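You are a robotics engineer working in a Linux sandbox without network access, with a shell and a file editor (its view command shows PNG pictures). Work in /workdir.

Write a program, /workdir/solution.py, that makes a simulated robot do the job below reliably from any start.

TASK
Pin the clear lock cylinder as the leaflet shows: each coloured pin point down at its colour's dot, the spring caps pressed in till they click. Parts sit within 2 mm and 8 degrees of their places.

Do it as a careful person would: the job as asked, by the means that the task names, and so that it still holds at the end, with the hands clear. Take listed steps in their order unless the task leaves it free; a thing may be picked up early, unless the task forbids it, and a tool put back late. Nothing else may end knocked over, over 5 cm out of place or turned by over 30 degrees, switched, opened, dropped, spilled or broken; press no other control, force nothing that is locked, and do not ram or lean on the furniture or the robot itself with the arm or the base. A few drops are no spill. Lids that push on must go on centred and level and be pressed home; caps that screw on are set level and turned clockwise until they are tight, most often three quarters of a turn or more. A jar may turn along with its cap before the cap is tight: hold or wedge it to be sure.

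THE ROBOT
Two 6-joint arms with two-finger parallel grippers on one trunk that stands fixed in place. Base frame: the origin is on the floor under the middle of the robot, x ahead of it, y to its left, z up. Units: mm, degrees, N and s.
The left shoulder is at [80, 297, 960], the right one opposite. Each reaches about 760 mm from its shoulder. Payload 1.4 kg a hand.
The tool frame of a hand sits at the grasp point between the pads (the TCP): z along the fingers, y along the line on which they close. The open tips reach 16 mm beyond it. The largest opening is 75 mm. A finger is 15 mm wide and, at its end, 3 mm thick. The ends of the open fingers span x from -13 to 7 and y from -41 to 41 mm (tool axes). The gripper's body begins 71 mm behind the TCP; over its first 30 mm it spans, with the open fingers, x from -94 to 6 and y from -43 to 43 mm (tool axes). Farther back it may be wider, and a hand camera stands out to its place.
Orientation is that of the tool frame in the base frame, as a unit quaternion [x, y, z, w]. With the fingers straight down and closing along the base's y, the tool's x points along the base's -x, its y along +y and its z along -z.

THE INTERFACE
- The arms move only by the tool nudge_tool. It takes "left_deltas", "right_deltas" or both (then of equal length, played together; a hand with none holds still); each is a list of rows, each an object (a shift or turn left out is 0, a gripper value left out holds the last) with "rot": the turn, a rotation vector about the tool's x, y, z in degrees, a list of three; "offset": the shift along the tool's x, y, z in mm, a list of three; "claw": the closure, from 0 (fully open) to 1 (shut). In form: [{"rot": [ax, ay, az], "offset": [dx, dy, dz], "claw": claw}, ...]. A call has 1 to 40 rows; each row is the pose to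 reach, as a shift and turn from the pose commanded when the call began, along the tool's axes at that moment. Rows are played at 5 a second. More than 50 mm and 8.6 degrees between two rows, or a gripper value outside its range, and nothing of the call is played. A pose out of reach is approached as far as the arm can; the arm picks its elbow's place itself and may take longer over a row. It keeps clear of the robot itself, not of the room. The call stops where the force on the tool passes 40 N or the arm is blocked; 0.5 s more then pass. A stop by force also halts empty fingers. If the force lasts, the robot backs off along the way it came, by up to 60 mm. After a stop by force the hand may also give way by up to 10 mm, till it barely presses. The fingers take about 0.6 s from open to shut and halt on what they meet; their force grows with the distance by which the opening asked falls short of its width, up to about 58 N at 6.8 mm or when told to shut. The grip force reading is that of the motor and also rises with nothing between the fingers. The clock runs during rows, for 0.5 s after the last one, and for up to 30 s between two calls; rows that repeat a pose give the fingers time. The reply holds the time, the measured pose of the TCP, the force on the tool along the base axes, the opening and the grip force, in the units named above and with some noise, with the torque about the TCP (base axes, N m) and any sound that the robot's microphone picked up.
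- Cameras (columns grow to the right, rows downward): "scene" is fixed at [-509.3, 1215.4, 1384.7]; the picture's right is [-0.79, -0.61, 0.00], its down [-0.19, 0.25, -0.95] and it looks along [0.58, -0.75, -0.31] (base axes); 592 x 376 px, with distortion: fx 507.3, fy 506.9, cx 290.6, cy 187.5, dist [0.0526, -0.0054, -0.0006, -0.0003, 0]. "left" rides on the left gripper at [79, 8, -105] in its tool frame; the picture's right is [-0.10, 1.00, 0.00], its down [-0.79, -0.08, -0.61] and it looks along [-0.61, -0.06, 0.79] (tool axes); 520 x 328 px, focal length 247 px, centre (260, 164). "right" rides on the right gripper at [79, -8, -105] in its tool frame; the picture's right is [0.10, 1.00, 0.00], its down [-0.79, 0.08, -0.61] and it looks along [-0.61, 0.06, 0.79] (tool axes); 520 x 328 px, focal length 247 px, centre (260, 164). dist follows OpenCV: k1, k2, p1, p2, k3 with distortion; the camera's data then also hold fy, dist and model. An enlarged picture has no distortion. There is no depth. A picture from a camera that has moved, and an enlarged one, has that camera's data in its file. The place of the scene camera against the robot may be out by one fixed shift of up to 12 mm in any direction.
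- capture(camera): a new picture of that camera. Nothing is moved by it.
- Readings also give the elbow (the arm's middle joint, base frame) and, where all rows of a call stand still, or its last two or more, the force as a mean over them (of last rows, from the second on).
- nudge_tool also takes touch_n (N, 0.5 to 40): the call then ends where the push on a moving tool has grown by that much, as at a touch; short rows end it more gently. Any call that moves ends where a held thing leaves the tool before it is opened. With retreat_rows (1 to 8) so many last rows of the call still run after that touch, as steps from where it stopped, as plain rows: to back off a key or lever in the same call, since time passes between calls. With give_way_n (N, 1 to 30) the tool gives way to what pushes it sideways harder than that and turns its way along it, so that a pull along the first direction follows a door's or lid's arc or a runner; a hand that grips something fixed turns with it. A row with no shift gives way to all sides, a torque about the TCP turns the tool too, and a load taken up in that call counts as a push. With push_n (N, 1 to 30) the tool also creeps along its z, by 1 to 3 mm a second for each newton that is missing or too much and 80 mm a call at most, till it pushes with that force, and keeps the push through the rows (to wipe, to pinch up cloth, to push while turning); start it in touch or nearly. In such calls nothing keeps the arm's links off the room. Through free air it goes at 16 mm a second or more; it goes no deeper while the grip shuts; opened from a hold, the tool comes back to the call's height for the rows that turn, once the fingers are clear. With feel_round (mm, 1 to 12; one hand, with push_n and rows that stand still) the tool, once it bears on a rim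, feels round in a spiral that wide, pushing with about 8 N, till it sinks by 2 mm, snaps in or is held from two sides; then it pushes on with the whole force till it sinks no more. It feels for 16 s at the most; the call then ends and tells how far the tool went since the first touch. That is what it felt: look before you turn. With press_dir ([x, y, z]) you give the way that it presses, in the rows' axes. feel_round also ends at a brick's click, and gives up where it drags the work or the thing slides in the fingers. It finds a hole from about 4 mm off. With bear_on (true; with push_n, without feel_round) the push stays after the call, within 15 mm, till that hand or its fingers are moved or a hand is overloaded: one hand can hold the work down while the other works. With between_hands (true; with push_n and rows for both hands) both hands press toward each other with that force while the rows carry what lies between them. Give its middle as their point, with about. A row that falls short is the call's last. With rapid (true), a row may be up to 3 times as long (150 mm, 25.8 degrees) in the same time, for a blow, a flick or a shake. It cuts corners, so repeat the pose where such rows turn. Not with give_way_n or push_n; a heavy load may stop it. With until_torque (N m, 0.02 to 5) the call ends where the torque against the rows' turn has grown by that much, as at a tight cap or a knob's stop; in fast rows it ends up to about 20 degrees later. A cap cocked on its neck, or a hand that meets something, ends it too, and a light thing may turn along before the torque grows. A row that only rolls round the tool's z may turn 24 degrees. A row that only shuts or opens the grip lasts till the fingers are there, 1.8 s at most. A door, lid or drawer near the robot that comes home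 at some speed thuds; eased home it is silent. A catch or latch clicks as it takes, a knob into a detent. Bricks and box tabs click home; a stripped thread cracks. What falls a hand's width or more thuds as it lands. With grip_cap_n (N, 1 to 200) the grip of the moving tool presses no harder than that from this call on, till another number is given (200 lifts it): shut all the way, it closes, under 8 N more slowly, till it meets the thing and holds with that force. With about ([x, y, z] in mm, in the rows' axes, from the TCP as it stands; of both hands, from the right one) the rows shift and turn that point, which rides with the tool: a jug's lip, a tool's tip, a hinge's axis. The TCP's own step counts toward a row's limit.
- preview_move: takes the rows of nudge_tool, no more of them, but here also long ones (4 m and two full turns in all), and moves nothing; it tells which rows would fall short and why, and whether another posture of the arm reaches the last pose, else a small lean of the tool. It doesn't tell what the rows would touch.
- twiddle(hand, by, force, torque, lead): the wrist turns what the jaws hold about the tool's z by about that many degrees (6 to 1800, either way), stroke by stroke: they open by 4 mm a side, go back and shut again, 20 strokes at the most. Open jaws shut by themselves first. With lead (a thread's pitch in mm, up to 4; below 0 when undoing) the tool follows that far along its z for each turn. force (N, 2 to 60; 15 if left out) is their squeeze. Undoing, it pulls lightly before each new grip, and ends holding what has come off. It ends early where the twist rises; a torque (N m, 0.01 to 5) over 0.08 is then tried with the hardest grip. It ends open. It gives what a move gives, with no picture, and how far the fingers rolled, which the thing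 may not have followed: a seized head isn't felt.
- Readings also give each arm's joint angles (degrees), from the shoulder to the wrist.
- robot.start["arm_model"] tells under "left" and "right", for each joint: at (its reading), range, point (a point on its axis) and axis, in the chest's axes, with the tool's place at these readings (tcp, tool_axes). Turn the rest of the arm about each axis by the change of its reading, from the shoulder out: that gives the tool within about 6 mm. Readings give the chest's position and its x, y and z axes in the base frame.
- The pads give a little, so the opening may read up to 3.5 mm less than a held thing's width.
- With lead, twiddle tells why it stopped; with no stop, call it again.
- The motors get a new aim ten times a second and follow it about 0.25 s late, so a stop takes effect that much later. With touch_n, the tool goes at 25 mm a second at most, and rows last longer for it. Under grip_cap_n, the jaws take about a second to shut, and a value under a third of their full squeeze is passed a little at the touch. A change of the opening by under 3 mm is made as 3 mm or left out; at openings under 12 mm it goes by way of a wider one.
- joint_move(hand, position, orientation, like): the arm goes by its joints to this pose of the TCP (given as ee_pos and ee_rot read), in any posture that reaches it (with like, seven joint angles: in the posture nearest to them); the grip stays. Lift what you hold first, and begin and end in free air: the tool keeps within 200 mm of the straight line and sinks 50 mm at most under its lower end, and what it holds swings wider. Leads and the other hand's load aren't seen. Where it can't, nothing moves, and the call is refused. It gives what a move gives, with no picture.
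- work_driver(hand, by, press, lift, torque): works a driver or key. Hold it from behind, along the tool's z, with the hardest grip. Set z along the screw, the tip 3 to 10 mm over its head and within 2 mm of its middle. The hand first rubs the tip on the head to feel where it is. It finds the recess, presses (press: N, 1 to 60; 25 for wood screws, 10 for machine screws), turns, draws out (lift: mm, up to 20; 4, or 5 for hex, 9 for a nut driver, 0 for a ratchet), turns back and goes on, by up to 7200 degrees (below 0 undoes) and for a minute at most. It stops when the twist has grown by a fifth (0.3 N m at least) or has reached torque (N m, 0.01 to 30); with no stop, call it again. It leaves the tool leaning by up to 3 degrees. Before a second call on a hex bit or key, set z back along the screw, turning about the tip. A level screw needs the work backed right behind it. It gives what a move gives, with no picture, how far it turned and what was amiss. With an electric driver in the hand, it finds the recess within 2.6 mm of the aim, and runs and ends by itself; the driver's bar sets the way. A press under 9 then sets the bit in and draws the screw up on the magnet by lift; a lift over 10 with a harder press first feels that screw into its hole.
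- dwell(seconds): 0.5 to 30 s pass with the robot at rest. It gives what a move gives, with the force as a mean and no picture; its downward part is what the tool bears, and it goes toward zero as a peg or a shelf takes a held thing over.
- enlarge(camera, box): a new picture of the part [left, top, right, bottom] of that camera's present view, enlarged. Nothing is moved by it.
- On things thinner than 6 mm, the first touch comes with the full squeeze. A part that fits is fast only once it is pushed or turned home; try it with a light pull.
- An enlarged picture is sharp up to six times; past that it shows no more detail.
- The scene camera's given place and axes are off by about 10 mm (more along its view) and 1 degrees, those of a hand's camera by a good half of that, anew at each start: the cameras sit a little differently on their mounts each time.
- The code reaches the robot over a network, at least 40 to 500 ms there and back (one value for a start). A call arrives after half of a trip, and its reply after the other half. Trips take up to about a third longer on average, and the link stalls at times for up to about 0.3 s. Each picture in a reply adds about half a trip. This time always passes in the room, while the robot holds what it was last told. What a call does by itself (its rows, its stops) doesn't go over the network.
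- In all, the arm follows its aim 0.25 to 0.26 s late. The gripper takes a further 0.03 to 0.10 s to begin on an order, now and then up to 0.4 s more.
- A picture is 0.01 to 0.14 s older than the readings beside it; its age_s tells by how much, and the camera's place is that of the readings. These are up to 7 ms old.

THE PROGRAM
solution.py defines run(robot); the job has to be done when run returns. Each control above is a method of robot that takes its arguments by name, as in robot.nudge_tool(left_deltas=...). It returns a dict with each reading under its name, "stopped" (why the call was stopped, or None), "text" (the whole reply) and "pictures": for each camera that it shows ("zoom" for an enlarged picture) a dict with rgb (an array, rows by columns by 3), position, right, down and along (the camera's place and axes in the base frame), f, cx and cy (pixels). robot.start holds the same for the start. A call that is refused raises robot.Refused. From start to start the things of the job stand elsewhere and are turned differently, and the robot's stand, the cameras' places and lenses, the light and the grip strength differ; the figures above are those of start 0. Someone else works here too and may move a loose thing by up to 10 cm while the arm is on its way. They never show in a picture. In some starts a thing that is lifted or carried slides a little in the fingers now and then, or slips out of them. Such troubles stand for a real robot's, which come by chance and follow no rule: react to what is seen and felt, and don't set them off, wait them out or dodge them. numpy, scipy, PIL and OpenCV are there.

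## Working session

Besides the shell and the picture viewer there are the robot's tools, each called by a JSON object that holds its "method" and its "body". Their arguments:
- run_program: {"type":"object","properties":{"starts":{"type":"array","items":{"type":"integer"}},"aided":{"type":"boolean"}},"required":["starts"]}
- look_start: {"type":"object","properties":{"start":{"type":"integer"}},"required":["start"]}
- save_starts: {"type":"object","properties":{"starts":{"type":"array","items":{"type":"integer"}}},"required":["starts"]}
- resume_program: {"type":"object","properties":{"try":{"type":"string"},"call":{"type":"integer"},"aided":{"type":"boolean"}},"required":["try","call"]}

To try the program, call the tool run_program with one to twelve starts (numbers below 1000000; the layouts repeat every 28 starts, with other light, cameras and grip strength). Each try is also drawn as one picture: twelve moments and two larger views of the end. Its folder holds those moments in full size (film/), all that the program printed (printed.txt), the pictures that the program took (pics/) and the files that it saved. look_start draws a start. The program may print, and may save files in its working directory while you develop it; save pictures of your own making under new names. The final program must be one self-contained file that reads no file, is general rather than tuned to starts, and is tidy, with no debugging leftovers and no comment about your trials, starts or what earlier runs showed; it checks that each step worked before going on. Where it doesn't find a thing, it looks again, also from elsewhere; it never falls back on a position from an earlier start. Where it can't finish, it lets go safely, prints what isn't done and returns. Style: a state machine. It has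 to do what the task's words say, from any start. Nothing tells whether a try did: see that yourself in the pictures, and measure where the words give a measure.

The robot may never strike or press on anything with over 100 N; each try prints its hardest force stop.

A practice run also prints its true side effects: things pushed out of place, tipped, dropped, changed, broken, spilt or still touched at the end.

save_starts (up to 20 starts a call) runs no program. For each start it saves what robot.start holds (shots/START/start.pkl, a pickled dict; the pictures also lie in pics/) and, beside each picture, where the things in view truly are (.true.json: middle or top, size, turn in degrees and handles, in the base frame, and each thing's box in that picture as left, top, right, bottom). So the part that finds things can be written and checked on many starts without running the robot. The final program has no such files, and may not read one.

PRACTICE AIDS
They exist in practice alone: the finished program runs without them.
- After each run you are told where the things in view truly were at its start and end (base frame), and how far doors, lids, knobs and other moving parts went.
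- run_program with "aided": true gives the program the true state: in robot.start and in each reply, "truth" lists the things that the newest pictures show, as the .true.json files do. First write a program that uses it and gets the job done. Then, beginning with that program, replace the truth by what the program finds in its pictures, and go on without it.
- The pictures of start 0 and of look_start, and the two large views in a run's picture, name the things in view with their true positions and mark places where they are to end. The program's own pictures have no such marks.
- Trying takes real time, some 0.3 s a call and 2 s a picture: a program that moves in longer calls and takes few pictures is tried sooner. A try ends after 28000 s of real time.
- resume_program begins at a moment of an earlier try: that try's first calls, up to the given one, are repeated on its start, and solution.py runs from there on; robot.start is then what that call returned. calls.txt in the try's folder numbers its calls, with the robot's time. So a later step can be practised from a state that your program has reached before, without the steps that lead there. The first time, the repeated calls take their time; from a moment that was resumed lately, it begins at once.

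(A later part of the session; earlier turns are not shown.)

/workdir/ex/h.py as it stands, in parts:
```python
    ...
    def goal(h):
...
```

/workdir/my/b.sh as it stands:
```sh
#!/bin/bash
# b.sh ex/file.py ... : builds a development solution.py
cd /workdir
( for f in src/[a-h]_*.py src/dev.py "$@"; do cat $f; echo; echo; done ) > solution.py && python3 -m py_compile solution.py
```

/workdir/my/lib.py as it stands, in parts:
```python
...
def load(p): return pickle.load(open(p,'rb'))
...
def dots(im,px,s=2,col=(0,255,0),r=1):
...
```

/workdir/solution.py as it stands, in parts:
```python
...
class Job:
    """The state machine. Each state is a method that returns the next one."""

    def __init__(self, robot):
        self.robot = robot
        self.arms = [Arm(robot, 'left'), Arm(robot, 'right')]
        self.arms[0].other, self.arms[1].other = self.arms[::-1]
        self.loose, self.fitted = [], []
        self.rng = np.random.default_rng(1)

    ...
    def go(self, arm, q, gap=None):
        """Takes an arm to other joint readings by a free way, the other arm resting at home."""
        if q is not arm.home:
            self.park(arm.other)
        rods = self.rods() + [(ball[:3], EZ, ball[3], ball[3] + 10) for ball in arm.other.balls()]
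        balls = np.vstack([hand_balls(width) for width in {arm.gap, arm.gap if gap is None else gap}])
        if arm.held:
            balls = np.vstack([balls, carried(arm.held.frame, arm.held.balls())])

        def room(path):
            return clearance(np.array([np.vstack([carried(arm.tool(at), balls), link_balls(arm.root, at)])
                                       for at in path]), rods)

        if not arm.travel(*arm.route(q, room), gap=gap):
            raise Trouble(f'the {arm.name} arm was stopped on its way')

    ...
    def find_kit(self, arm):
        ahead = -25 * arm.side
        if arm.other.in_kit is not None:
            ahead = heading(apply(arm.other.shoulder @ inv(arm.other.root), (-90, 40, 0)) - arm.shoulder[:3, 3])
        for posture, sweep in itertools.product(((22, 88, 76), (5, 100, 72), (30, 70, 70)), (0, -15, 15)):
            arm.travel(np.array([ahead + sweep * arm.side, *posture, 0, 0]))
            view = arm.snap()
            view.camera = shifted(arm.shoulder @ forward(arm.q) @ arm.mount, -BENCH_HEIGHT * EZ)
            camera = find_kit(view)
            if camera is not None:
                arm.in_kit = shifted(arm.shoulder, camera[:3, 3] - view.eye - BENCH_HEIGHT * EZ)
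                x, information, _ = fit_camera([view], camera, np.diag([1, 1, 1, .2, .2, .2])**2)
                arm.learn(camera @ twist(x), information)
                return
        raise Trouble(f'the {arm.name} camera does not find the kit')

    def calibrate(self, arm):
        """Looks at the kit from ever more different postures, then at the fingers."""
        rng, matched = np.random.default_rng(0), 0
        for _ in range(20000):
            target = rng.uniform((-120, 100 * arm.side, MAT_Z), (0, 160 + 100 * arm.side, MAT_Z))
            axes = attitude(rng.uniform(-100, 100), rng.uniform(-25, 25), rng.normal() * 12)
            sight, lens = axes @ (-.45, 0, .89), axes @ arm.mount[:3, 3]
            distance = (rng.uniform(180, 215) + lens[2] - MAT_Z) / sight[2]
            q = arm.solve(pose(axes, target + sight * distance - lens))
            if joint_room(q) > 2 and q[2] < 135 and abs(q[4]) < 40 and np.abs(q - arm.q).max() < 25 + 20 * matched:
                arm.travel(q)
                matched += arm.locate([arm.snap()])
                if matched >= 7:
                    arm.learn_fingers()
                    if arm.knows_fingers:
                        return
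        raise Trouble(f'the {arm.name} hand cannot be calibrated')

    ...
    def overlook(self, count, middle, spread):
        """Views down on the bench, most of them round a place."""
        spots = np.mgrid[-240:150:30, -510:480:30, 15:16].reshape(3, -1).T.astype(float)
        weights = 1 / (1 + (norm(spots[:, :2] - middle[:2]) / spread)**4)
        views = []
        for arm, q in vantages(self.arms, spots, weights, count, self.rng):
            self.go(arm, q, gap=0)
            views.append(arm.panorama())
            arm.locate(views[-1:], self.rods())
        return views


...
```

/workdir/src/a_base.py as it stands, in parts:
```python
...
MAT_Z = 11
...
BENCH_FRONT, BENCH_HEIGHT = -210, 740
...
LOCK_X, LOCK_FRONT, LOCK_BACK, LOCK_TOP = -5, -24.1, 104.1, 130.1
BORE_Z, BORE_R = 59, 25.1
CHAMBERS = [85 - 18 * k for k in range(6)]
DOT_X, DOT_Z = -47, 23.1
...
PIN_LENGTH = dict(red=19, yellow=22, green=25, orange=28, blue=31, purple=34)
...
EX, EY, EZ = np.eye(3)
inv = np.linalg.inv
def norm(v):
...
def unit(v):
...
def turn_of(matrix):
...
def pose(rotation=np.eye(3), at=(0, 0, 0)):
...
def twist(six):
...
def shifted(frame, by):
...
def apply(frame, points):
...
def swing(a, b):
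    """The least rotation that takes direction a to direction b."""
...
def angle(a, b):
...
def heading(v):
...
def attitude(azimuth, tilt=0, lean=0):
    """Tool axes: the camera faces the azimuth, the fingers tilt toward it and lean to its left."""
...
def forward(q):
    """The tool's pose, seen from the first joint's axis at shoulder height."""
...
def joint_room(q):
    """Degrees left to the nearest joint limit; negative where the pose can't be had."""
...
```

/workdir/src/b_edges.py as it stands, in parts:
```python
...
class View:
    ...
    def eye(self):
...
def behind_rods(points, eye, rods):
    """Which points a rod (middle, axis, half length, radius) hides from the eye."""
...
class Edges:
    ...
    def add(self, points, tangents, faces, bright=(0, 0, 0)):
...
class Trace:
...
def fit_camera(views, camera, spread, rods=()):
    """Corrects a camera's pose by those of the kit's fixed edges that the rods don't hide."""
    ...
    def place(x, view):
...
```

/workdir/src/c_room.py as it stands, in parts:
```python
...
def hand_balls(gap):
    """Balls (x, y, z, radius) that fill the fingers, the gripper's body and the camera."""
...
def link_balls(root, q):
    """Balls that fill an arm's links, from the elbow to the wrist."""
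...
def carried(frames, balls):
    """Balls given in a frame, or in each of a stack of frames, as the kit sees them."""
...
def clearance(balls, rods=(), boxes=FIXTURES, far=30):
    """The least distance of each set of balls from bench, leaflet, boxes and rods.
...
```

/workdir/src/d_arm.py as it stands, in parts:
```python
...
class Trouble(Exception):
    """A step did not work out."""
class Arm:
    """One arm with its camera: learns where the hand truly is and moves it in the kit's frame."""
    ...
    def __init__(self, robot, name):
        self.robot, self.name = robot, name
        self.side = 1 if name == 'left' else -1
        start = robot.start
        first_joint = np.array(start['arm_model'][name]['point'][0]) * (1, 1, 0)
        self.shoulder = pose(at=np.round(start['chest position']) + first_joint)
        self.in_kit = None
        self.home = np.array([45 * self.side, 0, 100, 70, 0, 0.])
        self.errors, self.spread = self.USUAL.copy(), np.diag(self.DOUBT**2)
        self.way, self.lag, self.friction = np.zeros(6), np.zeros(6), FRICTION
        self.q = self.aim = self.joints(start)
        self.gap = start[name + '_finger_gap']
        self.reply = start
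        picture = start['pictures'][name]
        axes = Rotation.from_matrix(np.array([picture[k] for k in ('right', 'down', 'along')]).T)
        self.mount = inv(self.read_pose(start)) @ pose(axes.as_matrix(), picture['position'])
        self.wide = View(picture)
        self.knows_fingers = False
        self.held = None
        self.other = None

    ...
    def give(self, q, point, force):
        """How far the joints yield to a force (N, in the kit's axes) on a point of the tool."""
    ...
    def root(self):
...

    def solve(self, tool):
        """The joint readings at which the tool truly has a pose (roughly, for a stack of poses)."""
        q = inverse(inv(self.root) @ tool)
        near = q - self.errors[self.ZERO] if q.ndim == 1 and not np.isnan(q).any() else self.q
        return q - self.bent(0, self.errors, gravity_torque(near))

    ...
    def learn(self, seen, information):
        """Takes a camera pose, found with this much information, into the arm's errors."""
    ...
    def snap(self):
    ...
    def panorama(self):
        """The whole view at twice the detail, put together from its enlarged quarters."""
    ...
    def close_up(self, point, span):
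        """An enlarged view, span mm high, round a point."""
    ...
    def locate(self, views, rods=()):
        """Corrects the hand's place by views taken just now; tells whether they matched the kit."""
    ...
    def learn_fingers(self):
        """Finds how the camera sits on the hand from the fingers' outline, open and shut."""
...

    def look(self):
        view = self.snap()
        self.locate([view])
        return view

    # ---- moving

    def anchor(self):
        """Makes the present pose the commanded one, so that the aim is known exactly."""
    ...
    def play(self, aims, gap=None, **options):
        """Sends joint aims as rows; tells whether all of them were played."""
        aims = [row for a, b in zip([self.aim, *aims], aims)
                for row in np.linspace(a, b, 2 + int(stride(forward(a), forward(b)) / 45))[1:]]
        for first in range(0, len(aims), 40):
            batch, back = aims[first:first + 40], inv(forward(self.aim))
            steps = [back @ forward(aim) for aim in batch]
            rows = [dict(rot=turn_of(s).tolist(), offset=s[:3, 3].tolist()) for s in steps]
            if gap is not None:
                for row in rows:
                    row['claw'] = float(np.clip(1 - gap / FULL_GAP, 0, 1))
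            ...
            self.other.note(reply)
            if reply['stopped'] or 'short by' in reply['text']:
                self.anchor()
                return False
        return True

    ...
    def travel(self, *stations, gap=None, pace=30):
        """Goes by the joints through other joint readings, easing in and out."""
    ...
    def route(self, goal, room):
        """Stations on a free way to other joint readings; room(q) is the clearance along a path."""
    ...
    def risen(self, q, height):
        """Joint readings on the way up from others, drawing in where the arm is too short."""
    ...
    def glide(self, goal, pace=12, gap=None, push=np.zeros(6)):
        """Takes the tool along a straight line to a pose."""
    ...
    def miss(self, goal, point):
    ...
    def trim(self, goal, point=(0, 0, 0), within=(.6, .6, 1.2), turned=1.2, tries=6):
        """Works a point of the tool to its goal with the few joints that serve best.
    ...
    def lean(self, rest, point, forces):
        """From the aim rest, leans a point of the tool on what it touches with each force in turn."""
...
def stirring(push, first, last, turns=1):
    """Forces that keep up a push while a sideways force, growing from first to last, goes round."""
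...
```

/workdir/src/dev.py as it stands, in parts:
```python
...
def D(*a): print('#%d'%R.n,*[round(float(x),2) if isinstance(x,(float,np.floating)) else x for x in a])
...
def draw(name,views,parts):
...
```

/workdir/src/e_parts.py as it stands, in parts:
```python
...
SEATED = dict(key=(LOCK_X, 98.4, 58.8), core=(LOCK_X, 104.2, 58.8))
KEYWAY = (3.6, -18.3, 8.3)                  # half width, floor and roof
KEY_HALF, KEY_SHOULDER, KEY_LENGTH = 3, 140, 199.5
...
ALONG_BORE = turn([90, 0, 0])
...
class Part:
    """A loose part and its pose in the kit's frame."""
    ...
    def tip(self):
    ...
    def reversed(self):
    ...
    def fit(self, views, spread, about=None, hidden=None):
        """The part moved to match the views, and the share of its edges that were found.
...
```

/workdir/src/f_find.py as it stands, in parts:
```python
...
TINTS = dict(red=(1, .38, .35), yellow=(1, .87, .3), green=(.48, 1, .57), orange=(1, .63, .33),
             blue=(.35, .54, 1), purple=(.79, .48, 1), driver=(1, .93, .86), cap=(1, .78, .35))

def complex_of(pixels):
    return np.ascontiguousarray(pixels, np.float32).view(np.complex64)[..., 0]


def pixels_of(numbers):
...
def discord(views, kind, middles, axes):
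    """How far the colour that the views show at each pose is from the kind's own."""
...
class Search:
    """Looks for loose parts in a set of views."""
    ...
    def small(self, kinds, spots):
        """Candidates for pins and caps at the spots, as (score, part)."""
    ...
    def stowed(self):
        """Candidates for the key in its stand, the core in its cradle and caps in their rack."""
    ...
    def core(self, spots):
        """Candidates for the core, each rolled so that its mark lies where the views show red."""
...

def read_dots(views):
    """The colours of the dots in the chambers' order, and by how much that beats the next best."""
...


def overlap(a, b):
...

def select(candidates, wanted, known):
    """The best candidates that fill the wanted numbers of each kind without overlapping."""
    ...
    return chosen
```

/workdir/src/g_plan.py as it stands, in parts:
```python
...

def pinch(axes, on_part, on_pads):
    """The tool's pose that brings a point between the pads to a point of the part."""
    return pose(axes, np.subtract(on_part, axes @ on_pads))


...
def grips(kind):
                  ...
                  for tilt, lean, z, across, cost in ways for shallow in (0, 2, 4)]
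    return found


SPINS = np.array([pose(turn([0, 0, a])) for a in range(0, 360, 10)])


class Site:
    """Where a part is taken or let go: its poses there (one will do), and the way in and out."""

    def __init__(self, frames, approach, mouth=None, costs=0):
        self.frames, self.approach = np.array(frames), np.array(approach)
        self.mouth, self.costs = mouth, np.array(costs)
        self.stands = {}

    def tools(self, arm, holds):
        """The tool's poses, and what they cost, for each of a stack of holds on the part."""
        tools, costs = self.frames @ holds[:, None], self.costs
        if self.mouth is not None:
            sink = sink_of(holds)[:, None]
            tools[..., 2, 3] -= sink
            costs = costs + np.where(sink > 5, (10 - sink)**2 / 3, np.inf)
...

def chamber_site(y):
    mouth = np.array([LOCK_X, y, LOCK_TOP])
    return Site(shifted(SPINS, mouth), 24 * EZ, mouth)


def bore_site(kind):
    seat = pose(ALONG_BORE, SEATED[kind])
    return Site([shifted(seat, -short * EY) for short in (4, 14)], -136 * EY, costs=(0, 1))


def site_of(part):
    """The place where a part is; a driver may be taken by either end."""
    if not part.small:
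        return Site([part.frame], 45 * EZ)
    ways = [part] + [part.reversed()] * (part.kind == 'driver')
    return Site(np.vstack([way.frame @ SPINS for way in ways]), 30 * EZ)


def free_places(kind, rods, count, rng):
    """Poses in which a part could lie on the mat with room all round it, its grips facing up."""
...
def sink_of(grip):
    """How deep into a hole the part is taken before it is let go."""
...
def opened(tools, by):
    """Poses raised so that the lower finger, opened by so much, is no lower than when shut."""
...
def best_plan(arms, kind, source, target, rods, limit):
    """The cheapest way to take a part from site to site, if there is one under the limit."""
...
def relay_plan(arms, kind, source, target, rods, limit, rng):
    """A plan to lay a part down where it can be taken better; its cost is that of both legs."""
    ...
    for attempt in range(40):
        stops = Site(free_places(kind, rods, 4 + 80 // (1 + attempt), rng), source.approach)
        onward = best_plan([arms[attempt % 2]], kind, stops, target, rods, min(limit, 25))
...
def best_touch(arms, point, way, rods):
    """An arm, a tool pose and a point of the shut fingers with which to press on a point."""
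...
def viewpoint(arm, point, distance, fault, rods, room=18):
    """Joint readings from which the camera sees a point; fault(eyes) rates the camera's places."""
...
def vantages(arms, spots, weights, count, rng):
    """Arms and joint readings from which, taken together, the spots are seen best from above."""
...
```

View /workdir/my/a.png

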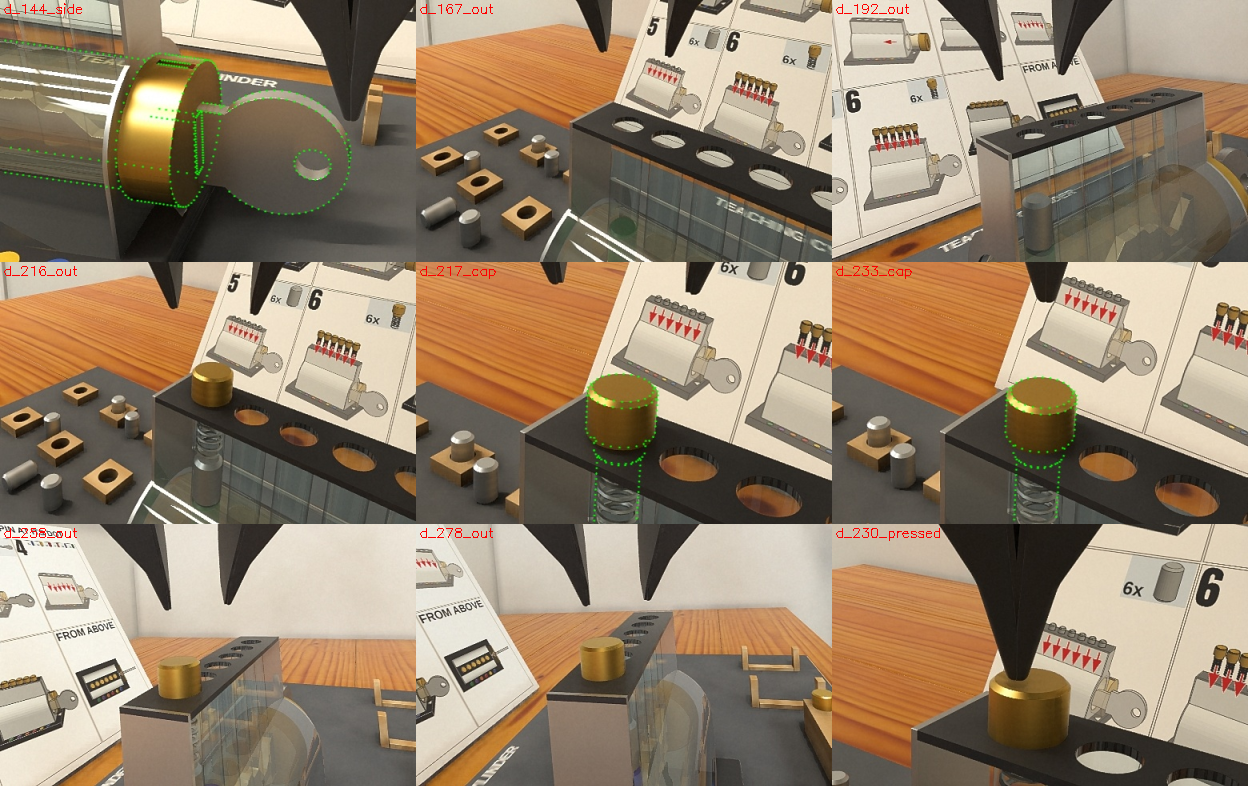

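```bash
cd /workdir; export OMP_NUM_THREADS=1 OPENBLAS_NUM_THREADS=1
cat > src/h_job.py <<'E'
# ---------------------------------------------------------------- the job

KIT = collections.Counter(core=1, key=1, driver=6, cap=6, **dict.fromkeys(PIN_LENGTH, 1))
SIGHTS = dict(core=((120, 100), (10, 80)), key=((170, 90), (40, 90)))     # close-ups: where, how wide
BENCH_MIDDLE = np.array([-50, 100, 0])
MOST_SETBACKS = 30


class Job:
    """The state machine. Each state is a method that returns the next one."""

    def __init__(self, robot):
        self.robot = robot
        self.arms = [Arm(robot, 'left'), Arm(robot, 'right')]
        self.arms[0].other, self.arms[1].other = self.arms[::-1]
        self.rng = np.random.default_rng(1)
        self.loose = []                             # parts whose places are known, not yet fitted
        self.seated = {}                            # core and key, once they are in
        self.stacks = [[] for _ in CHAMBERS]        # what each chamber holds
        self.clicked = set()                        # chambers whose caps are home
        self.dots = None                            # each chamber's colour
        self.last_seen = None                       # where a part went missing
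        self.arm = self.part = self.plan = self.site = self.goal = None
        self.setbacks = 0

    # ---- getting about

    def parts(self):
        return [*self.loose, *self.seated.values(), *sum(self.stacks, [])]

    def rods(self, but=None):
        return [rod for part in self.parts() if part is not but for rod in part.rods()]

    def go(self, arm, q, gap=None):
        """Takes an arm to other joint readings by a free way, the other arm resting at home."""
        if joint_room(q) < -2:
            raise Trouble(f'the {arm.name} hand cannot reach')
        if q is not arm.home:
            self.park(arm.other)
        self.arm = arm
        rods = self.rods() + [(ball[:3], EZ, ball[3], ball[3] + 10) for ball in arm.other.balls()]
        balls = np.vstack([hand_balls(width) for width in {arm.gap, arm.gap if gap is None else gap}])
        if arm.held:
            balls = np.vstack([balls, carried(arm.held.frame, arm.held.balls())])

        def room(path):
            return clearance(np.array([np.vstack([carried(arm.tool(at), balls), link_balls(arm.root, at)])
                                       for at in path]), rods)

        if not arm.travel(*arm.route(q, room), gap=gap):
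            raise Trouble(f'the {arm.name} arm was stopped on its way')

    def park(self, arm):
        if np.abs(arm.q - arm.home).max() > 5:
            self.go(arm, arm.home)

    def peer(self, point, sight, distance):
        """Brings the camera that suits best to look at a point along a direction."""
        def fault(eyes):
            return 100 * norm(unit(point - eyes) - unit(sight))

        places = [(arm, viewpoint(arm, point, distance, fault, self.rods())) for arm in self.arms]
        arm, q = min(places, key=lambda place: fault(apply(place[0].tool(place[1]), place[0].lens[:3, 3]))
                     + 20 * (place[0] is not self.arm))
        self.go(arm, q)
        return arm

    def watch(self, arm, *sights):
        """Close-ups, each given as (point, span), with the hand's place corrected by them."""
        views = [arm.snap(), *[arm.close_up(point, span) for point, span in sights]]
        arm.locate(views, self.rods() + (arm.load().rods() if arm.held else []))
        return views[1:]

    # ---- finding the kit and the hands' true places

    def find_kit(self, arm):
        ahead = -25 * arm.side
        if arm.other.in_kit is not None:
            ahead = heading(apply(arm.other.shoulder @ inv(arm.other.root), (-90, 40, 0)) - arm.shoulder[:3, 3])
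        for posture, sweep in itertools.product(((22, 88, 76), (5, 100, 72), (30, 70, 70)), (0, -15, 15)):
            arm.travel(np.array([ahead + sweep * arm.side, *posture, 0, 0]))
            view = arm.snap()
            view.camera = shifted(arm.shoulder @ forward(arm.q) @ arm.mount, -BENCH_HEIGHT * EZ)
            camera = find_kit(view)
            if camera is not None:
                arm.in_kit = shifted(arm.shoulder, camera[:3, 3] - view.eye - BENCH_HEIGHT * EZ)
                x, information, _ = fit_camera([view], camera, np.diag([1, 1, 1, .2, .2, .2])**2)
                arm.learn(camera @ twist(x), information)
                return
        raise Trouble(f'the {arm.name} camera does not find the kit')

    def calibrate(self, arm):
        """Looks at the kit from ever more different postures, then at the fingers."""
        rng, matched = np.random.default_rng(0), 0
        for _ in range(20000):
            target = rng.uniform((-120, 100 * arm.side, MAT_Z), (0, 160 + 100 * arm.side, MAT_Z))
            axes = attitude(rng.uniform(-100, 100), rng.uniform(-25, 25), rng.normal() * 12)
            sight, lens = axes @ (-.45, 0, .89), axes @ arm.mount[:3, 3]
            distance = (rng.uniform(180, 215) + lens[2] - MAT_Z) / sight[2]
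            q = arm.solve(pose(axes, target + sight * distance - lens))
            if joint_room(q) > 2 and q[2] < 135 and abs(q[4]) < 40 and np.abs(q - arm.q).max() < 25 + 20 * matched:
                arm.travel(q)
                matched += arm.locate([arm.snap()])
                if matched >= 7:
                    arm.learn_fingers()
                    if arm.knows_fingers:
                        return
        raise Trouble(f'the {arm.name} hand cannot be calibrated')

    def wake(self):
        for arm in self.arms:
            arm.anchor()
            arm.travel(arm.home, gap=0)
        for arm in self.arms:
            if not arm.knows_fingers:
                self.find_kit(arm)
                self.calibrate(arm)
                arm.travel(arm.home, gap=0)
        return self.survey

    # ---- finding the parts

    def overlook(self, count, middle, spread):
        """Views down on the bench, most of them round a place."""
        spots = bench_spots(30)
        weights = 1 / (1 + (norm(spots[:, :2] - middle[:2]) / spread)**4)
        views = []
        for arm, q in vantages(self.arms, spots, weights, count, self.rng):
            self.go(arm, q, gap=0)
            views.append(arm.panorama())
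            arm.locate(views[-1:], self.rods())
        return views

    def missing(self):
        return KIT - collections.Counter(part.kind for part in self.parts())

    def survey(self):
        """Looks for the missing parts: first where one was last seen, then all over the bench."""
        rounds, views = [(11, BENCH_MIDDLE, 400, .2)], []
        if self.last_seen is not None:
            rounds[:0] = [(3, self.last_seen, 80, .33), (3, self.last_seen, 160, .3)]
        self.last_seen = None
        for count, middle, spread, least in rounds:
            if not self.missing():
                break
            views += self.overlook(count, middle, spread)
            candidates = Search(views).candidates(self.missing(), middle, 1.7 * spread)
            self.loose += [refit(part, views, 1)[0]
                           for part in select(candidates, self.missing(), self.parts(), least)]
        return self.choose if self.dots else self.read_dots

    def read_dots(self):
        middle, views = np.array([DOT_X, np.mean(CHAMBERS), DOT_Z]), []
        for sight in ((1, 0, -.8), (1, .6, -1.5), (1, -.6, -.5)):
            views += self.watch(self.peer(middle, sight, 230), (middle, 90))
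            order, margin = dot_colours(views)
            if margin > .25:
                self.dots = order
                return self.choose
        raise Trouble('the dots cannot be read')

    # ---- taking a part

    def due(self):
        """The kinds and sites of which one is to be done next, by the leaflet's order."""
        for kind in ('core', 'key'):
            if kind not in self.seated:
                return [(kind, bore_site(kind))]
        level = min(map(len, self.stacks))
        return [((self.dots[k], 'driver', 'cap')[level], chamber_site(k))
                for k, stack in enumerate(self.stacks) if len(stack) == level < 3]

    def choose(self):
        """Settles on a part and a plan for it: straight to its site, or by way of a better place."""
        due, options = self.due(), []
        if not due:
            return self.finish
        for part in sorted(self.loose, key=lambda part: (part.axis[2] > .9) == (part.kind == 'cap')):
            sites = sorted((site for kind, site in due if kind == part.kind),
                           key=lambda site: abs(site.frames[0, 1, 3] - part.middle[1]))
            source = site_of(part)
            for site in sites[:1] + sites[1:][-1:]:
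                plan = best_plan(self.arms, part.kind, source, site, self.rods(part), HOPELESS)
                options.append((plan.cost if plan else HOPELESS, plan, part, source, site))
                if options[-1][0] < EASY:
                    self.part, self.plan = part, plan
                    return self.approach
        for cost, plan, part, source, site in sorted(options, key=lambda option: option[0]):
            if cost > EASY + 8:
                plan = relay_plan(self.arms, part.kind, source, site, self.rods(part),
                                  cost - 2 if plan else 2 * cost, self.rng) or plan
            if plan:
                self.part, self.plan = part, plan
                return self.approach
        raise Trouble(f'no {due[0][0]} is found within reach')

    def approach(self):
        """Brings the open fingers over the part and makes sure of how it lies."""
        arm, part, pick = self.plan.arm, self.part, self.plan.pick
        self.go(arm, arm.solve(shifted(pick.tool, site_of(part).approach)), pick.gap)
        found = confirm(part, self.watch(arm, *sights_of(part)), self.rods(part))
        if found is None:
            self.loose.remove(part)
            self.last_seen = part.middle
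            raise Trouble(f'the {part.kind} is not where it was seen')
        change = found.frame @ inv(part.frame)
        if part.small:
            change = pose(swing(part.axis, found.axis), found.middle) @ pose(at=-part.middle)
        much = norm(found.middle - part.middle) > 4 or norm(turn_of(change)) > 10
        part.frame, self.goal = found.frame, change @ pick.tool
        if much:
            raise Trouble(f'the {part.kind} lies otherwise than was thought')
        return self.grasp

    def grasp(self):
        arm, part, grip = self.arm, self.part, self.plan.grip
        around = opened(self.goal, (self.plan.pick.gap - grip.width) * part.small)
        arm.glide(around, 6)
        arm.trim(around, (0, 0, 9), (1, 1, 1), 2)
        if around[2, 3] > self.goal[2, 3] + .7:
            arm.glide(self.goal)
        held = Part(part.kind, inv(arm.tool()) @ self.goal @ inv(grip.frame))
        arm.grip(0)
        if not -7 < arm.gap - grip.width < 2:
            raise Trouble(f'the fingers missed the {part.kind}')
        self.loose.remove(part)
        arm.held, self.site = squared(held), self.plan.site
        arm.glide(shifted(self.goal, site_of(part).approach), 6)
        return self.carry

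    def gauge(self, *sights):
        """Finds how the held part sits in the fingers, and by how much that has changed."""
        arm, before = self.arm, self.arm.held
        self.watch(arm, *sights)
        views = [arm.close_up(*sight) for sight in sights_of(arm.load())]
        found = fit_in_hand(before, arm.tool(), views)
        if found is None:
            raise Trouble(f'the {before.kind} is not seen in the fingers')
        arm.held = found
        return angle(found.axis, before.axis) + norm(found.middle - before.middle)

    def carry(self):
        """Takes the held part to where its way into the site begins."""
        arm, site = self.arm, self.site
        for _ in range(3):
            stand = site.stand(arm, self.plan.grip._replace(frame=inv(arm.held.frame)), self.rods())
            if stand.tool is None:
                raise Trouble(f'the {arm.held.kind} cannot be put in place as it is held')
            self.goal, self.gap = stand.tool @ arm.held.frame, stand.gap
            self.go(arm, arm.solve(shifted(stand.tool, site.approach)))
            if self.gauge(*[(site.mouth, 70)] * (site.mouth is not None)) < 8:
                break
        return dict(bore=self.slide_in, chamber=self.drop_in, mat=self.lay_down)[site.name]

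    # ---- letting it go where it belongs

    def let_go(self, way):
        part, self.arm.held = self.arm.load(), None
        self.arm.grip(self.gap)
        self.arm.glide(shifted(self.arm.tool(), way), 6)
        return part

    def lay_down(self):
        arm = self.arm
        tool = self.goal @ inv(arm.held.frame)
        arm.glide(shifted(tool, 3 * EZ), 6)
        arm.trim(shifted(tool, 2 * EZ), arm.held.middle, (3, 3, 1.5), 1.5, 3)
        arm.glide(shifted(tool, -.5 * EZ), 1)
        self.loose.insert(0, Part(arm.held.kind, self.goal))
        self.let_go(self.site.approach)
        return self.choose

    def slide_in(self):
        """Feels the core into the housing, or the key into the core, and slides it along."""
        arm, kind = self.arm, self.arm.held.kind
        seat, nose = pose(ALONG_BORE, SEATED[kind]), apply(arm.held.frame, NOSE[kind])
        way, last, push = TRAVEL[kind], seat[1, 3] - self.goal[1, 3], FEEL[kind]

        def short():
            return seat[1, 3] - arm.load().tip[1]

        def tool(back):
            return shifted(seat, -back * EY) @ inv(arm.held.frame)

        for _ in range(4):
            arm.trim(tool(way + 5), nose, (.6, 1.5, .7), .7)
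            arm.glide(tool(way - 3), 3)
            rest = arm.aim
            for k in range(3):
                if short() > way - 4:
                    arm.lean(rest, nose, stirring(push * EY, .42 * k * push, .42 * (k + 1) * push))
            stalls = 0 if short() < way - 3 else 3
            while stalls < 3 and short() > last + 4:
                before = short()
                arm.glide(tool(max(before - 15, last)), 5, push=arm.give(arm.q, nose, .75 * push * EY))
                if short() > before - 3:
                    arm.lean(arm.aim, nose, stirring((3 + stalls) * EY, .85 * push, .85 * push))
                stalls = stalls + 1 if short() > before - 3 else 0
            if stalls < 3 or short() < last + 25:
                break
            arm.glide(tool(way + 12), 5)
            self.gauge()
        else:
            raise Trouble(f'the {kind} does not go in')
        arm.glide(arm.tool(), 5)
        self.seated[kind] = arm.load()
        self.let_go(-40 * arm.tool()[:3, 2])
        return self.push_home

    def push_home(self):
        """Pushes on the end of what went in last till core and key are seen to sit right."""
        for _ in range(4):
            kind, part = list(self.seated.items())[-1]
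            end = apply(part.frame, BUTT[kind])
            arm, tool, pad = best_touch([self.arm, self.arm.other], end, EY, self.rods(part))
            self.go(arm, arm.solve(shifted(tool, -15 * EY)), gap=0)
            short = SEATED[kind][1] - part.tip[1]
            arm.glide(shifted(tool, (short - 2) * EY), 4, push=arm.give(arm.q, pad, EY))
            arm.lean(arm.aim, pad, np.r_[0:8, 7, 4, 0][:, None] * EY)
            arm.glide(shifted(arm.tool(), -15 * EY), 5)
            self.seated = {kind: Part(kind, pose(ALONG_BORE, SEATED[kind])) for kind in self.seated}
            front = np.array([LOCK_X, LOCK_FRONT - 20, BORE_Z])
            views = self.watch(self.peer(front, (1, .8, -1), 190), (front, 100))
            self.seated = {kind: part.fit(views, np.diag([.3, .5, 3, .1, .1, 3])**2)[0]
                           for kind, part in self.seated.items()}
            if all(abs(part.tip[1] - SEATED[kind][1]) < 1.2 for kind, part in self.seated.items()):
                return self.choose
        raise Trouble(f'the {kind} does not go home')

    def drop_in(self):
        """Feels a pin or cap into its chamber's mouth, and lets it go there."""
        arm, mouth = self.arm, self.site.mouth
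        out = unit((mouth - arm.root[:3, 3]) * (1, 1, 0))

        def height():
            return arm.load().tip[2] - LOCK_TOP

        def tool(above):
            return pose(self.goal[:3, :3], mouth + above * EZ + offset * out) @ inv(arm.held.frame)

        for offset in (-1, -2.5, .5, -1, -4, 2):
            arm.glide(tool(4), 4)
            arm.trim(tool(3), arm.held.tip, (.8, .8, 2), 1.5, 3)
            arm.glide(tool(-3), 2)
            for k in range(2):
                if height() > -5:
                    share = np.linspace(0, 1, 13)[:, None]
                    round_about = (5 * np.cos(2 * np.pi * share) * out
                                   + 2.5 * np.sin(2 * np.pi * share) * np.cross(EZ, out))
                    arm.lean(arm.solve(tool(-1)), arm.held.tip, (k + .3 + share) / 3.3 * round_about - 3.5 * EZ)
            if height() < -3.6:
                arm.glide(tool(-sink_of(inv(arm.held.frame))), 3)
                if height() < -4:
                    break
            arm.glide(shifted(arm.tool(), 3 * EZ), 4)
            arm.glide(tool(10), 4)
            if self.gauge((mouth, 70)) > 8:
                return self.carry
        else:
            raise Trouble(f'the {arm.held.kind} does not go into its chamber')
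        self.stacks[self.site.chamber].append(in_chamber(arm.held.kind, self.site.chamber))
        if self.let_go(25 * EZ).kind == 'cap':
            return self.press
        return self.inspect if len(set(map(len, self.stacks))) == 1 else self.choose

    def press(self):
        """Presses a cap with the shut fingertips, ever harder, till it clicks."""
        chamber = next(k for k, stack in enumerate(self.stacks) if len(stack) == 3 and k not in self.clicked)
        cap = self.stacks[chamber][-1]
        top = cap.tip + (cap.length + 1) * EZ
        arm, tool, pad = best_touch([self.arm, self.arm.other], top, -EZ, self.rods(cap)[:0])
        self.go(arm, arm.solve(shifted(tool, 15 * EZ)), gap=0)
        self.watch(arm, (top, 60))
        arm.glide(shifted(tool, 4 * EZ), 4)
        arm.trim(shifted(tool, 3 * EZ), pad, (1, 1, 2), 2)
        arm.glide(shifted(tool, -EZ), 2)
        for force in range(8, 33, 4):
            arm.lean(arm.solve(tool), pad, -np.arange(force - 3 if force > 8 else 1, force + 1)[:, None] * EZ)
            if arm.reply.get('heard'):
                self.clicked.add(chamber)
                break
        arm.lean(arm.q, pad, -np.linspace(force, 0, 6)[:, None] * EZ)
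        arm.glide(shifted(tool, 20 * EZ))
        if chamber not in self.clicked:
            raise Trouble('a cap did not click')
        return self.inspect if len(self.clicked) == len(CHAMBERS) else self.choose

    def inspect(self):
        """Looks through the housing's side at what the chambers hold."""
        middle = np.array([LOCK_X, np.mean(CHAMBERS), 105])
        arm = self.peer(middle, (1, 0, -.6), 220)
        views = self.watch(arm, (middle + 27 * EY, 70), (middle - 27 * EY, 70))
        return self.choose

    # ---- when something goes wrong, and the end

    def recover(self):
        """Gets the hand clear, and what it holds laid down, and goes on from what is known."""
        arm = self.arm
        if arm is None:
            return self.wake
        if arm.held:
            self.site = Site('mat', free_places(arm.held.kind, self.rods(), 200, self.rng), 40 * EZ)
            return self.carry
        if arm.lost is not None:
            self.last_seen, arm.lost = arm.lost, None
        if arm.gap < 60:
            arm.grip(arm.gap + 10)
        arm.travel(*arm.risen(arm.q, 40))
        if any(len(stack) == 3 and k not in self.clicked for k, stack in enumerate(self.stacks)):
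            return self.press
        return self.survey

    def finish(self):
        for arm in self.arms:
            self.park(arm)

    def report(self):
        left = [f'the {kind} is not in' for kind in ('core', 'key') if kind not in self.seated]
        for k, stack in enumerate(self.stacks):
            if k not in self.clicked:
                lacks = ('its key pin', 'its driver pin', 'its spring cap', 'the click of its cap')[len(stack)]
                left.append(f'chamber {k + 1} lacks {lacks}')
        print('Not done: ' + '; '.join(left) if left else 'The cylinder is pinned.')

    def run(self, state):
        while state:
            try:
                state = state()
            except Trouble as trouble:
                print('Setback:', trouble)
                self.setbacks += 1
                state = self.recover if self.setbacks < MOST_SETBACKS else None
        self.report()
E
python3 - <<'E'
s=open('src/g_plan.py').read()
s=s.replace('''    def __init__(self, frames, approach, mouth=None, costs=0):
        self.frames, self.approach = np.array(frames), np.array(approach)
        self.mouth, self.costs = mouth, np.array(costs)
''','''    def __init__(self, name, frames, approach, costs=0, chamber=None):
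        self.name, self.frames, self.approach = name, np.array(frames), np.array(approach)
        self.costs, self.chamber = np.array(costs), chamber
        self.mouth = None if chamber is None else self.frames[0, :3, 3]
''')
s=s.replace('''def chamber_site(y):
    mouth = np.array([LOCK_X, y, LOCK_TOP])
    return Site(shifted(SPINS, mouth), 24 * EZ, mouth)
''','''def chamber_site(k):
    return Site('chamber', shifted(SPINS, (LOCK_X, CHAMBERS[k], LOCK_TOP)), 24 * EZ, chamber=k)
''')
s=s.replace("return Site([shifted(seat, -short * EY) for short in (4, 14)], -136 * EY, costs=(0, 1))","return Site('bore', [shifted(seat, -short * EY) for short in (6, 14)], -(TRAVEL[kind] + 8) * EY, (0, 1))")
s=s.replace("return Site([part.frame], 45 * EZ)","return Site('mat', [part.frame], 45 * EZ)").replace("return Site(np.vstack(","return Site('mat', np.vstack(").replace("stops = Site(free","stops = Site('mat', free")
s=s.replace("\n\n\ndef pinch","\nEASY, HOPELESS = 14, 70                     # costs of plans\n\n\ndef pinch")
open('src/g_plan.py','w').write(s)

s=open('src/e_parts.py').read()
s=s.replace("KEYWAY = ","""TRAVEL = dict(core=128, key=140)            # from the first touch to the seat
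NOSE = dict(core=(0, 0, 0), key=(0, -10, 0))
BUTT = dict(core=(0, 17, 146), key=(0, -4.7, 199.5))
FEEL = dict(core=2.5, key=1.5)              # N with which each is felt into its hole
SHEAR_Z, CAP_HOME_Z = 83.3, 104.4
KEYWAY = """,1)
s+='''


def in_chamber(kind, k):
    """A pin or cap as it sits in a chamber once the key is in."""
    z = SHEAR_Z - PIN_LENGTH.get(kind, 0) if kind != 'cap' else CAP_HOME_Z
    return Part(kind, pose(at=(LOCK_X, CHAMBERS[k], z)))


def squared(held):
    """A part, given in the tool's frame, as the shutting pads centre it and turn it square."""
    if not held.small:
        return held
    along = np.clip((9 * EZ - held.tip) @ held.axis, 0, held.length)
    pinched = held.tip + along * held.axis
    axis = unit(held.axis * ((0, 1, 0) if abs(held.axis[1]) > .9 else (1, 0, 1)))
    return Part(held.kind, pose(swing(held.axis, axis), pinched * (1, 0, 1)) @ shifted(held.frame, -pinched))
'''
open('src/e_parts.py','w').write(s)

s=open('src/f_find.py').read()
s=s.replace("def read_dots(views)","def dot_colours(views)")
s=s.replace('''        return found


def refit(''','''        return found

    def candidates(self, kinds, middle, reach):
        """Candidates for parts of these kinds within reach of a place."""
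        fine, coarse = (spots[norm((spots - middle)[:, :2]) < reach] for spots in map(bench_spots, (3, 6)))
        found = self.stowed() + self.small([kind for kind in kinds if kind in TINTS], fine)
        return found + self.core(coarse[coarse[:, 1] < -40]) if 'core' in kinds else found


def bench_spots(step):
    return np.mgrid[BENCH_FRONT - 30:150:step, -520:470:step, 18:19].reshape(3, -1).T.astype(float)


def sights_of(part):
    """The close-ups that a part is measured in, as (point, span)."""
    return [(part.tip + z * part.axis, span)
            for z, span in SIGHTS.get(part.kind, [(part.length / 2, part.length + 20)])]


def refit(''')
s=s.replace('''def dot_colours(''','''def confirm(part, views, rods):
    """The part as close-ups show it near the place where it is thought to be, or None."""
    def hidden(points, eye):
        return behind_rods(points, eye, rods)

    ways = [part] + [part.reversed()] * (part.kind in PIN_LENGTH and part.axis[2] < .9)
    for shift in (1.5, 4):
        found, share = max((refit(way, views, shift, hidden) for way in ways), key=lambda fit: fit[1])
        if share > .42 and not (part.small and discord(views, part.kind, found.middle[None], found.axis) > .25):
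            return found


def fit_in_hand(held, tool, views):
    """A held part's pose in the tool's frame as close-ups show it, or None."""
    axes = np.kron(np.eye(2), held.frame[:3, :3])
    pinched = apply(inv(held.frame), 9 * EZ)
    best, best_share = None, .3
    for doubt, handicap in (((1.5, .7, 1.5, 1.5, 4, 1.5), 0), ((4, 1, 4, 3, 15, 3), .08)):
        found, share = Part(held.kind, tool @ held.frame).fit(views, axes.T @ np.diag(doubt)**2 @ axes, pinched)
        if share - handicap > best_share:
            best, best_share = Part(held.kind, inv(tool) @ found.frame), share
    return best


def dot_colours(''')
a=s.index("def select(")
s=s[:a]+'''def select(candidates, wanted, known, least):
    """The best candidates that fill the wanted numbers of each kind without overlapping."""
    wanted, chosen = collections.Counter(wanted), []
    for score, part in sorted(candidates, key=lambda entry: -entry[0]):
        if score > least and wanted[part.kind] and not any(overlap(part, other) for other in known + chosen):
            wanted[part.kind] -= 1
            chosen.append(part)
    return chosen
'''
s=s.replace("\n\n\ndef complex_of","\nSIGHTS = dict(core=((120, 100), (10, 80)), key=((170, 90), (40, 90)))     # close-ups: where, how wide\n\n\ndef complex_of")
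open('src/f_find.py','w').write(s)
s=open('src/h_job.py').read()
s=s.replace("SIGHTS = dict(core=((120, 100), (10, 80)), key=((170, 90), (40, 90)))     # close-ups: where, how wide\n","")
open('src/h_job.py','w').write(s)

s=open('src/d_arm.py').read()
s=s.replace('''        self.held = None
''','''        self.held = None                            # the part in the fingers, in the tool's frame
        self.lost = None                            # where the last one left them unasked
''')
s=s.replace('''            if reply['stopped'] or 'short by' in reply['text']:
                self.anchor()
                return False
''','''            cut_short = reply['stopped'] or 'short by' in reply['text']
            if cut_short:
                self.anchor()
            if self.held and self.gap < 2:
                kind, self.lost, self.held = self.held.kind, self.load().middle, None
                raise Trouble(f'the {kind} slipped out of the fingers')
            if cut_short:
                return False
''')
s=s.replace('''    def solve(self, tool):''','''    def load(self):
        """The held part in the kit's frame."""
        return Part(self.held.kind, self.tool() @ self.held.frame)

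    def solve(self, tool):''')
s=s.replace('''    def look(self):
        view = self.snap()
        self.locate([view])
        return view

''','')
open('src/d_arm.py','w').write(s)
E
cat >> src/dev.py <<'E'
# ---- job logging and checkpoints
import io as _io
class _P(_pk.Pickler):
    def persistent_id(s,o):
        if isinstance(o,Rec): return 'R'
        if isinstance(o,type) and globals().get(o.__name__) is o and o.__name__ in('Arm','View','Part','Site','Grip','Stand','Plan','Job'): return o.__name__
class _U(_pk.Unpickler):
    def persistent_load(s,i): return globals().get(i)
def jload(path):
    j,n,name=_U(open(path,'rb')).load()
    return j,n,name
def resume(d,n):
    import glob
    j,R.n,name=jload(sorted(glob.glob('/workdir/runs/%s/ck/%04d_*'%(d,n)))[0]);D('RESUMED',d,name);return j,getattr(j,name)
def _pd(p): return '%s(%.1f,%.1f,%.1f %s)'%(p.kind,*p.middle,'h%d t%d'%(heading(p.axis),angle(p.axis,EZ)) if p.small else turn_of(p.frame[:3,:3]@ALONG_BORE.T).round(1))
def _state(name):
    f=getattr(Job,name)
    def g(self):
        _os.makedirs('ck',exist_ok=True);R.k=R.__dict__.get('k',0)+1
        with open('ck/%04d_%03d_%s'%(R.n,R.k,name),'wb') as o: _P(o).dump((self,R.n,name))
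        D('==',name,'t=%.0f'%R.t);r=f(self)
        if name=='choose' and r==self.approach:
            p=self.plan;D('PLAN',_pd(self.part),p.arm.name,p.site.name,p.site.chamber,'cost',p.cost,p.grip.cost,p.pick.cost,'w',p.grip.width,p.pick.gap,'z',p.grip.frame[:3,2].round(2),p.arm.solve(p.pick.tool).round())
        if name=='survey': D('LOOSE',dict(self.missing()),' '.join(map(_pd,self.loose)))
        if name=='read_dots': D(self.dots)
        return r
    setattr(Job,name,g)
for _n in 'wake survey read_dots choose approach grasp carry lay_down slide_in push_home drop_in press inspect recover finish straighten tamp shove'.split():
    if hasattr(Job,_n): _state(_n)
_fit=Part.fit
def _fit2(self,views,spread,*a,**k):
    p,sh=_fit(self,views,spread,*a,**k)
    if views[0].size[0]<1000:
        d=inv(self.frame)@p.frame;D('  fit',sh,_pd(p),'d',(p.middle-self.middle).round(1),turn_of(d).round(1))
    return p,sh
Part.fit=_fit2
_cf=confirm
def confirm(part,views,rods):
    p=_cf(part,views,rods);draw('pre_'+part.kind+('' if p else '_FAIL'),views,[p or part])
    if p and p.small: D('  discord',discord(views,p.kind,p.middle[None],p.axis))
    return p
_fh=fit_in_hand
def fit_in_hand(held,tool,views):
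    p=_fh(held,tool,views);draw('hand_'+held.kind+('' if p else '_FAIL'),views,[Part(held.kind,tool@(p or held).frame)]);return p
def _mv(name):
    f=getattr(Arm,name)
    def g(self,*a,**k):
        r=f(self,*a,**k)
        if self.knows_fingers:
            if self.held: p=self.load();w=('tip',p.tip.round(1),(np.degrees(p.axis[:2]) if p.small else turn_of(p.frame[:3,:3]@ALONG_BORE.T)).round(1))
            else: w=('pad',apply(self.tool(),(0,0,12)).round(1))
            if name in('trim','glide') and not self.held: w+=('miss',self.miss(a[0],(0,0,12)).round(1))
            D('   ',name,*w,'F',self.reply[self.name+'_ft_force'],'gap',self.gap)
        return r
    setattr(Arm,name,g)
for _n in('glide','trim','lean','grip'): _mv(_n)
_dc=dot_colours
def dot_colours(v):
    r=_dc(v);D('dots',r);return r
_sel=select
def select(c,wanted,known,least):
    r=_sel(c,wanted,known,least);D('SELECT',dict(wanted),least,' '.join('%s%d'%(p.kind[:3],100*s) for s,p in sorted(c,key=lambda e:-e[0]) if p in r));return r
E
cat > ex/full.py <<'E'
MOST_SETBACKS=6
@dev
def run(robot):
    j=Job(robot);j.run(j.wake)
E
my/b.sh ex/full.py
```

```text
(no output)
```

{"method": "run_program", "body": {"starts": [12,13]}}

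```text
start 12: the program ran to its end; ended at 364 s after 199 calls; force stops 0; side effects: none; picture: runs/028_start12/film.png
truly, at the start (base frame, mm): cylinder core middle [425.0, -316.0, 773.0], turned 89.0 degrees; giant key middle [532.0, -181.0, 780.0], turned -90.0 degrees; green key pin middle [293.0, 167.0, 763.0], turned -12.0 degrees; driver pin middle [437.0, 311.0, 761.0], turned 60.0 degrees; purple key pin middle [390.0, 185.0, 768.0], turned -90.0 degrees; driver pin middle [507.0, 248.0, 761.0], turned 123.0 degrees; orange key pin middle [403.0, 363.0, 754.0], turned -76.0 degrees; driver pin middle [494.0, 170.0, 761.0], turned -42.0 degrees; red key pin middle [333.0, 371.0, 750.0], turned -26.0 degrees; driver pin middle [557.0, 272.0, 761.0], turned -125.0 degrees; yellow key pin middle [361.0, 233.0, 762.0], turned -165.0 degrees; driver pin middle [581.0, 202.0, 761.0], turned 20.0 degrees; blue key pin middle [413.0, 256.0, 766.0], turned -113.0 degrees; driver pin middle [533.0, 185.0, 761.0], turned -90.0 degrees; spring cap middle [360.0, 152.0, 758.0], turned 24.0 degrees; spring cap middle [328.0, 76.0, 771.0], turned -90.0 degrees
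truly, at the end (base frame, mm): cylinder core middle [461.0, 31.0, 798.0], turned -105.0 degrees; giant key middle [445.0, -11.0, 796.0], turned -106.0 degrees; green key pin middle [293.0, 167.0, 763.0], turned -12.0 degrees; driver pin middle [437.0, 311.0, 761.0], turned 60.0 degrees; purple key pin middle [390.0, 185.0, 768.0], turned -90.0 degrees; driver pin middle [507.0, 248.0, 761.0], turned 123.0 degrees; orange key pin middle [403.0, 363.0, 754.0], turned -76.0 degrees; driver pin middle [494.0, 170.0, 761.0], turned -42.0 degrees; driver pin middle [557.0, 272.0, 761.0], turned -125.0 degrees; yellow key pin middle [361.0, 233.0, 762.0], turned -165.0 degrees; driver pin middle [581.0, 202.0, 761.0], turned 20.0 degrees; blue key pin middle [413.0, 256.0, 766.0], turned -113.0 degrees; driver pin middle [533.0, 185.0, 761.0], turned -90.0 degrees; spring cap middle [360.0, 153.0, 758.0], turned 24.0 degrees; spring cap middle [328.0, 76.0, 771.0], turned -90.0 degrees; spring cap middle [296.0, 32.0, 758.0], turned -174.0 degrees
CRASH ~~~~~~~~~~~~
TypeError: can't multiply sequence by non-int of type 'numpy.bool'

start 13: the program ran to its end; ended at 365 s after 202 calls; force stops 0; side effects: none; picture: runs/028_start13/film.png
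truly, at the start (base frame, mm): cylinder core middle [395.0, -304.0, 780.0], turned -90.0 degrees; giant key middle [582.0, -281.0, 780.0], turned -90.0 degrees; green key pin middle [382.0, 85.0, 763.0], turned -90.0 degrees; driver pin middle [489.0, 179.0, 761.0], turned -143.0 degrees; purple key pin middle [438.0, 55.0, 768.0], turned 83.0 degrees; driver pin middle [525.0, 140.0, 761.0], turned -90.0 degrees; orange key pin middle [474.0, 226.0, 765.0], turned 48.0 degrees; driver pin middle [498.0, 102.0, 761.0], turned -30.0 degrees; red key pin middle [382.0, 214.0, 760.0], turned -99.0 degrees; driver pin middle [609.0, 238.0, 761.0], turned -63.0 degrees; yellow key pin middle [382.0, 140.0, 762.0], turned -90.0 degrees; driver pin middle [583.0, 140.0, 761.0], turned -90.0 degrees; blue key pin middle [440.0, 140.0, 766.0], turned -90.0 degrees; driver pin middle [601.0, 81.0, 761.0], turned 71.0 degrees; spring cap middle [312.0, 81.0, 747.0], turned 108.0 degrees; spring cap middle [378.0, -24.0, 771.0], turned -90.0 degrees
truly, at the end (base frame, mm): cylinder core middle [495.0, -68.0, 798.0], turned -90.0 degrees; giant key middle [495.0, -100.0, 793.0], turned -90.0 degrees; green key pin middle [382.0, 85.0, 763.0], turned -90.0 degrees; driver pin middle [489.0, 179.0, 761.0], turned -143.0 degrees; purple key pin middle [438.0, 55.0, 768.0], turned 83.0 degrees; driver pin middle [525.0, 140.0, 761.0], turned -90.0 degrees; orange key pin middle [474.0, 226.0, 765.0], turned 48.0 degrees; driver pin middle [498.0, 102.0, 761.0], turned -30.0 degrees; red key pin middle [382.0, 214.0, 760.0], turned -99.0 degrees; driver pin middle [609.0, 238.0, 761.0], turned -62.0 degrees; yellow key pin middle [382.0, 140.0, 762.0], turned -90.0 degrees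; driver pin middle [583.0, 140.0, 761.0], turned -90.0 degrees; blue key pin middle [440.0, 140.0, 766.0], turned -90.0 degrees; driver pin middle [601.0, 81.0, 761.0], turned 71.0 degrees; spring cap middle [312.0, 81.0, 747.0], turned 108.0 degrees; spring cap middle [378.0, -24.0, 771.0], turned -90.0 degrees
CRASH ~~~~~~~~~~~~
TypeError: can't multiply sequence by non-int of type 'numpy.bool'
```

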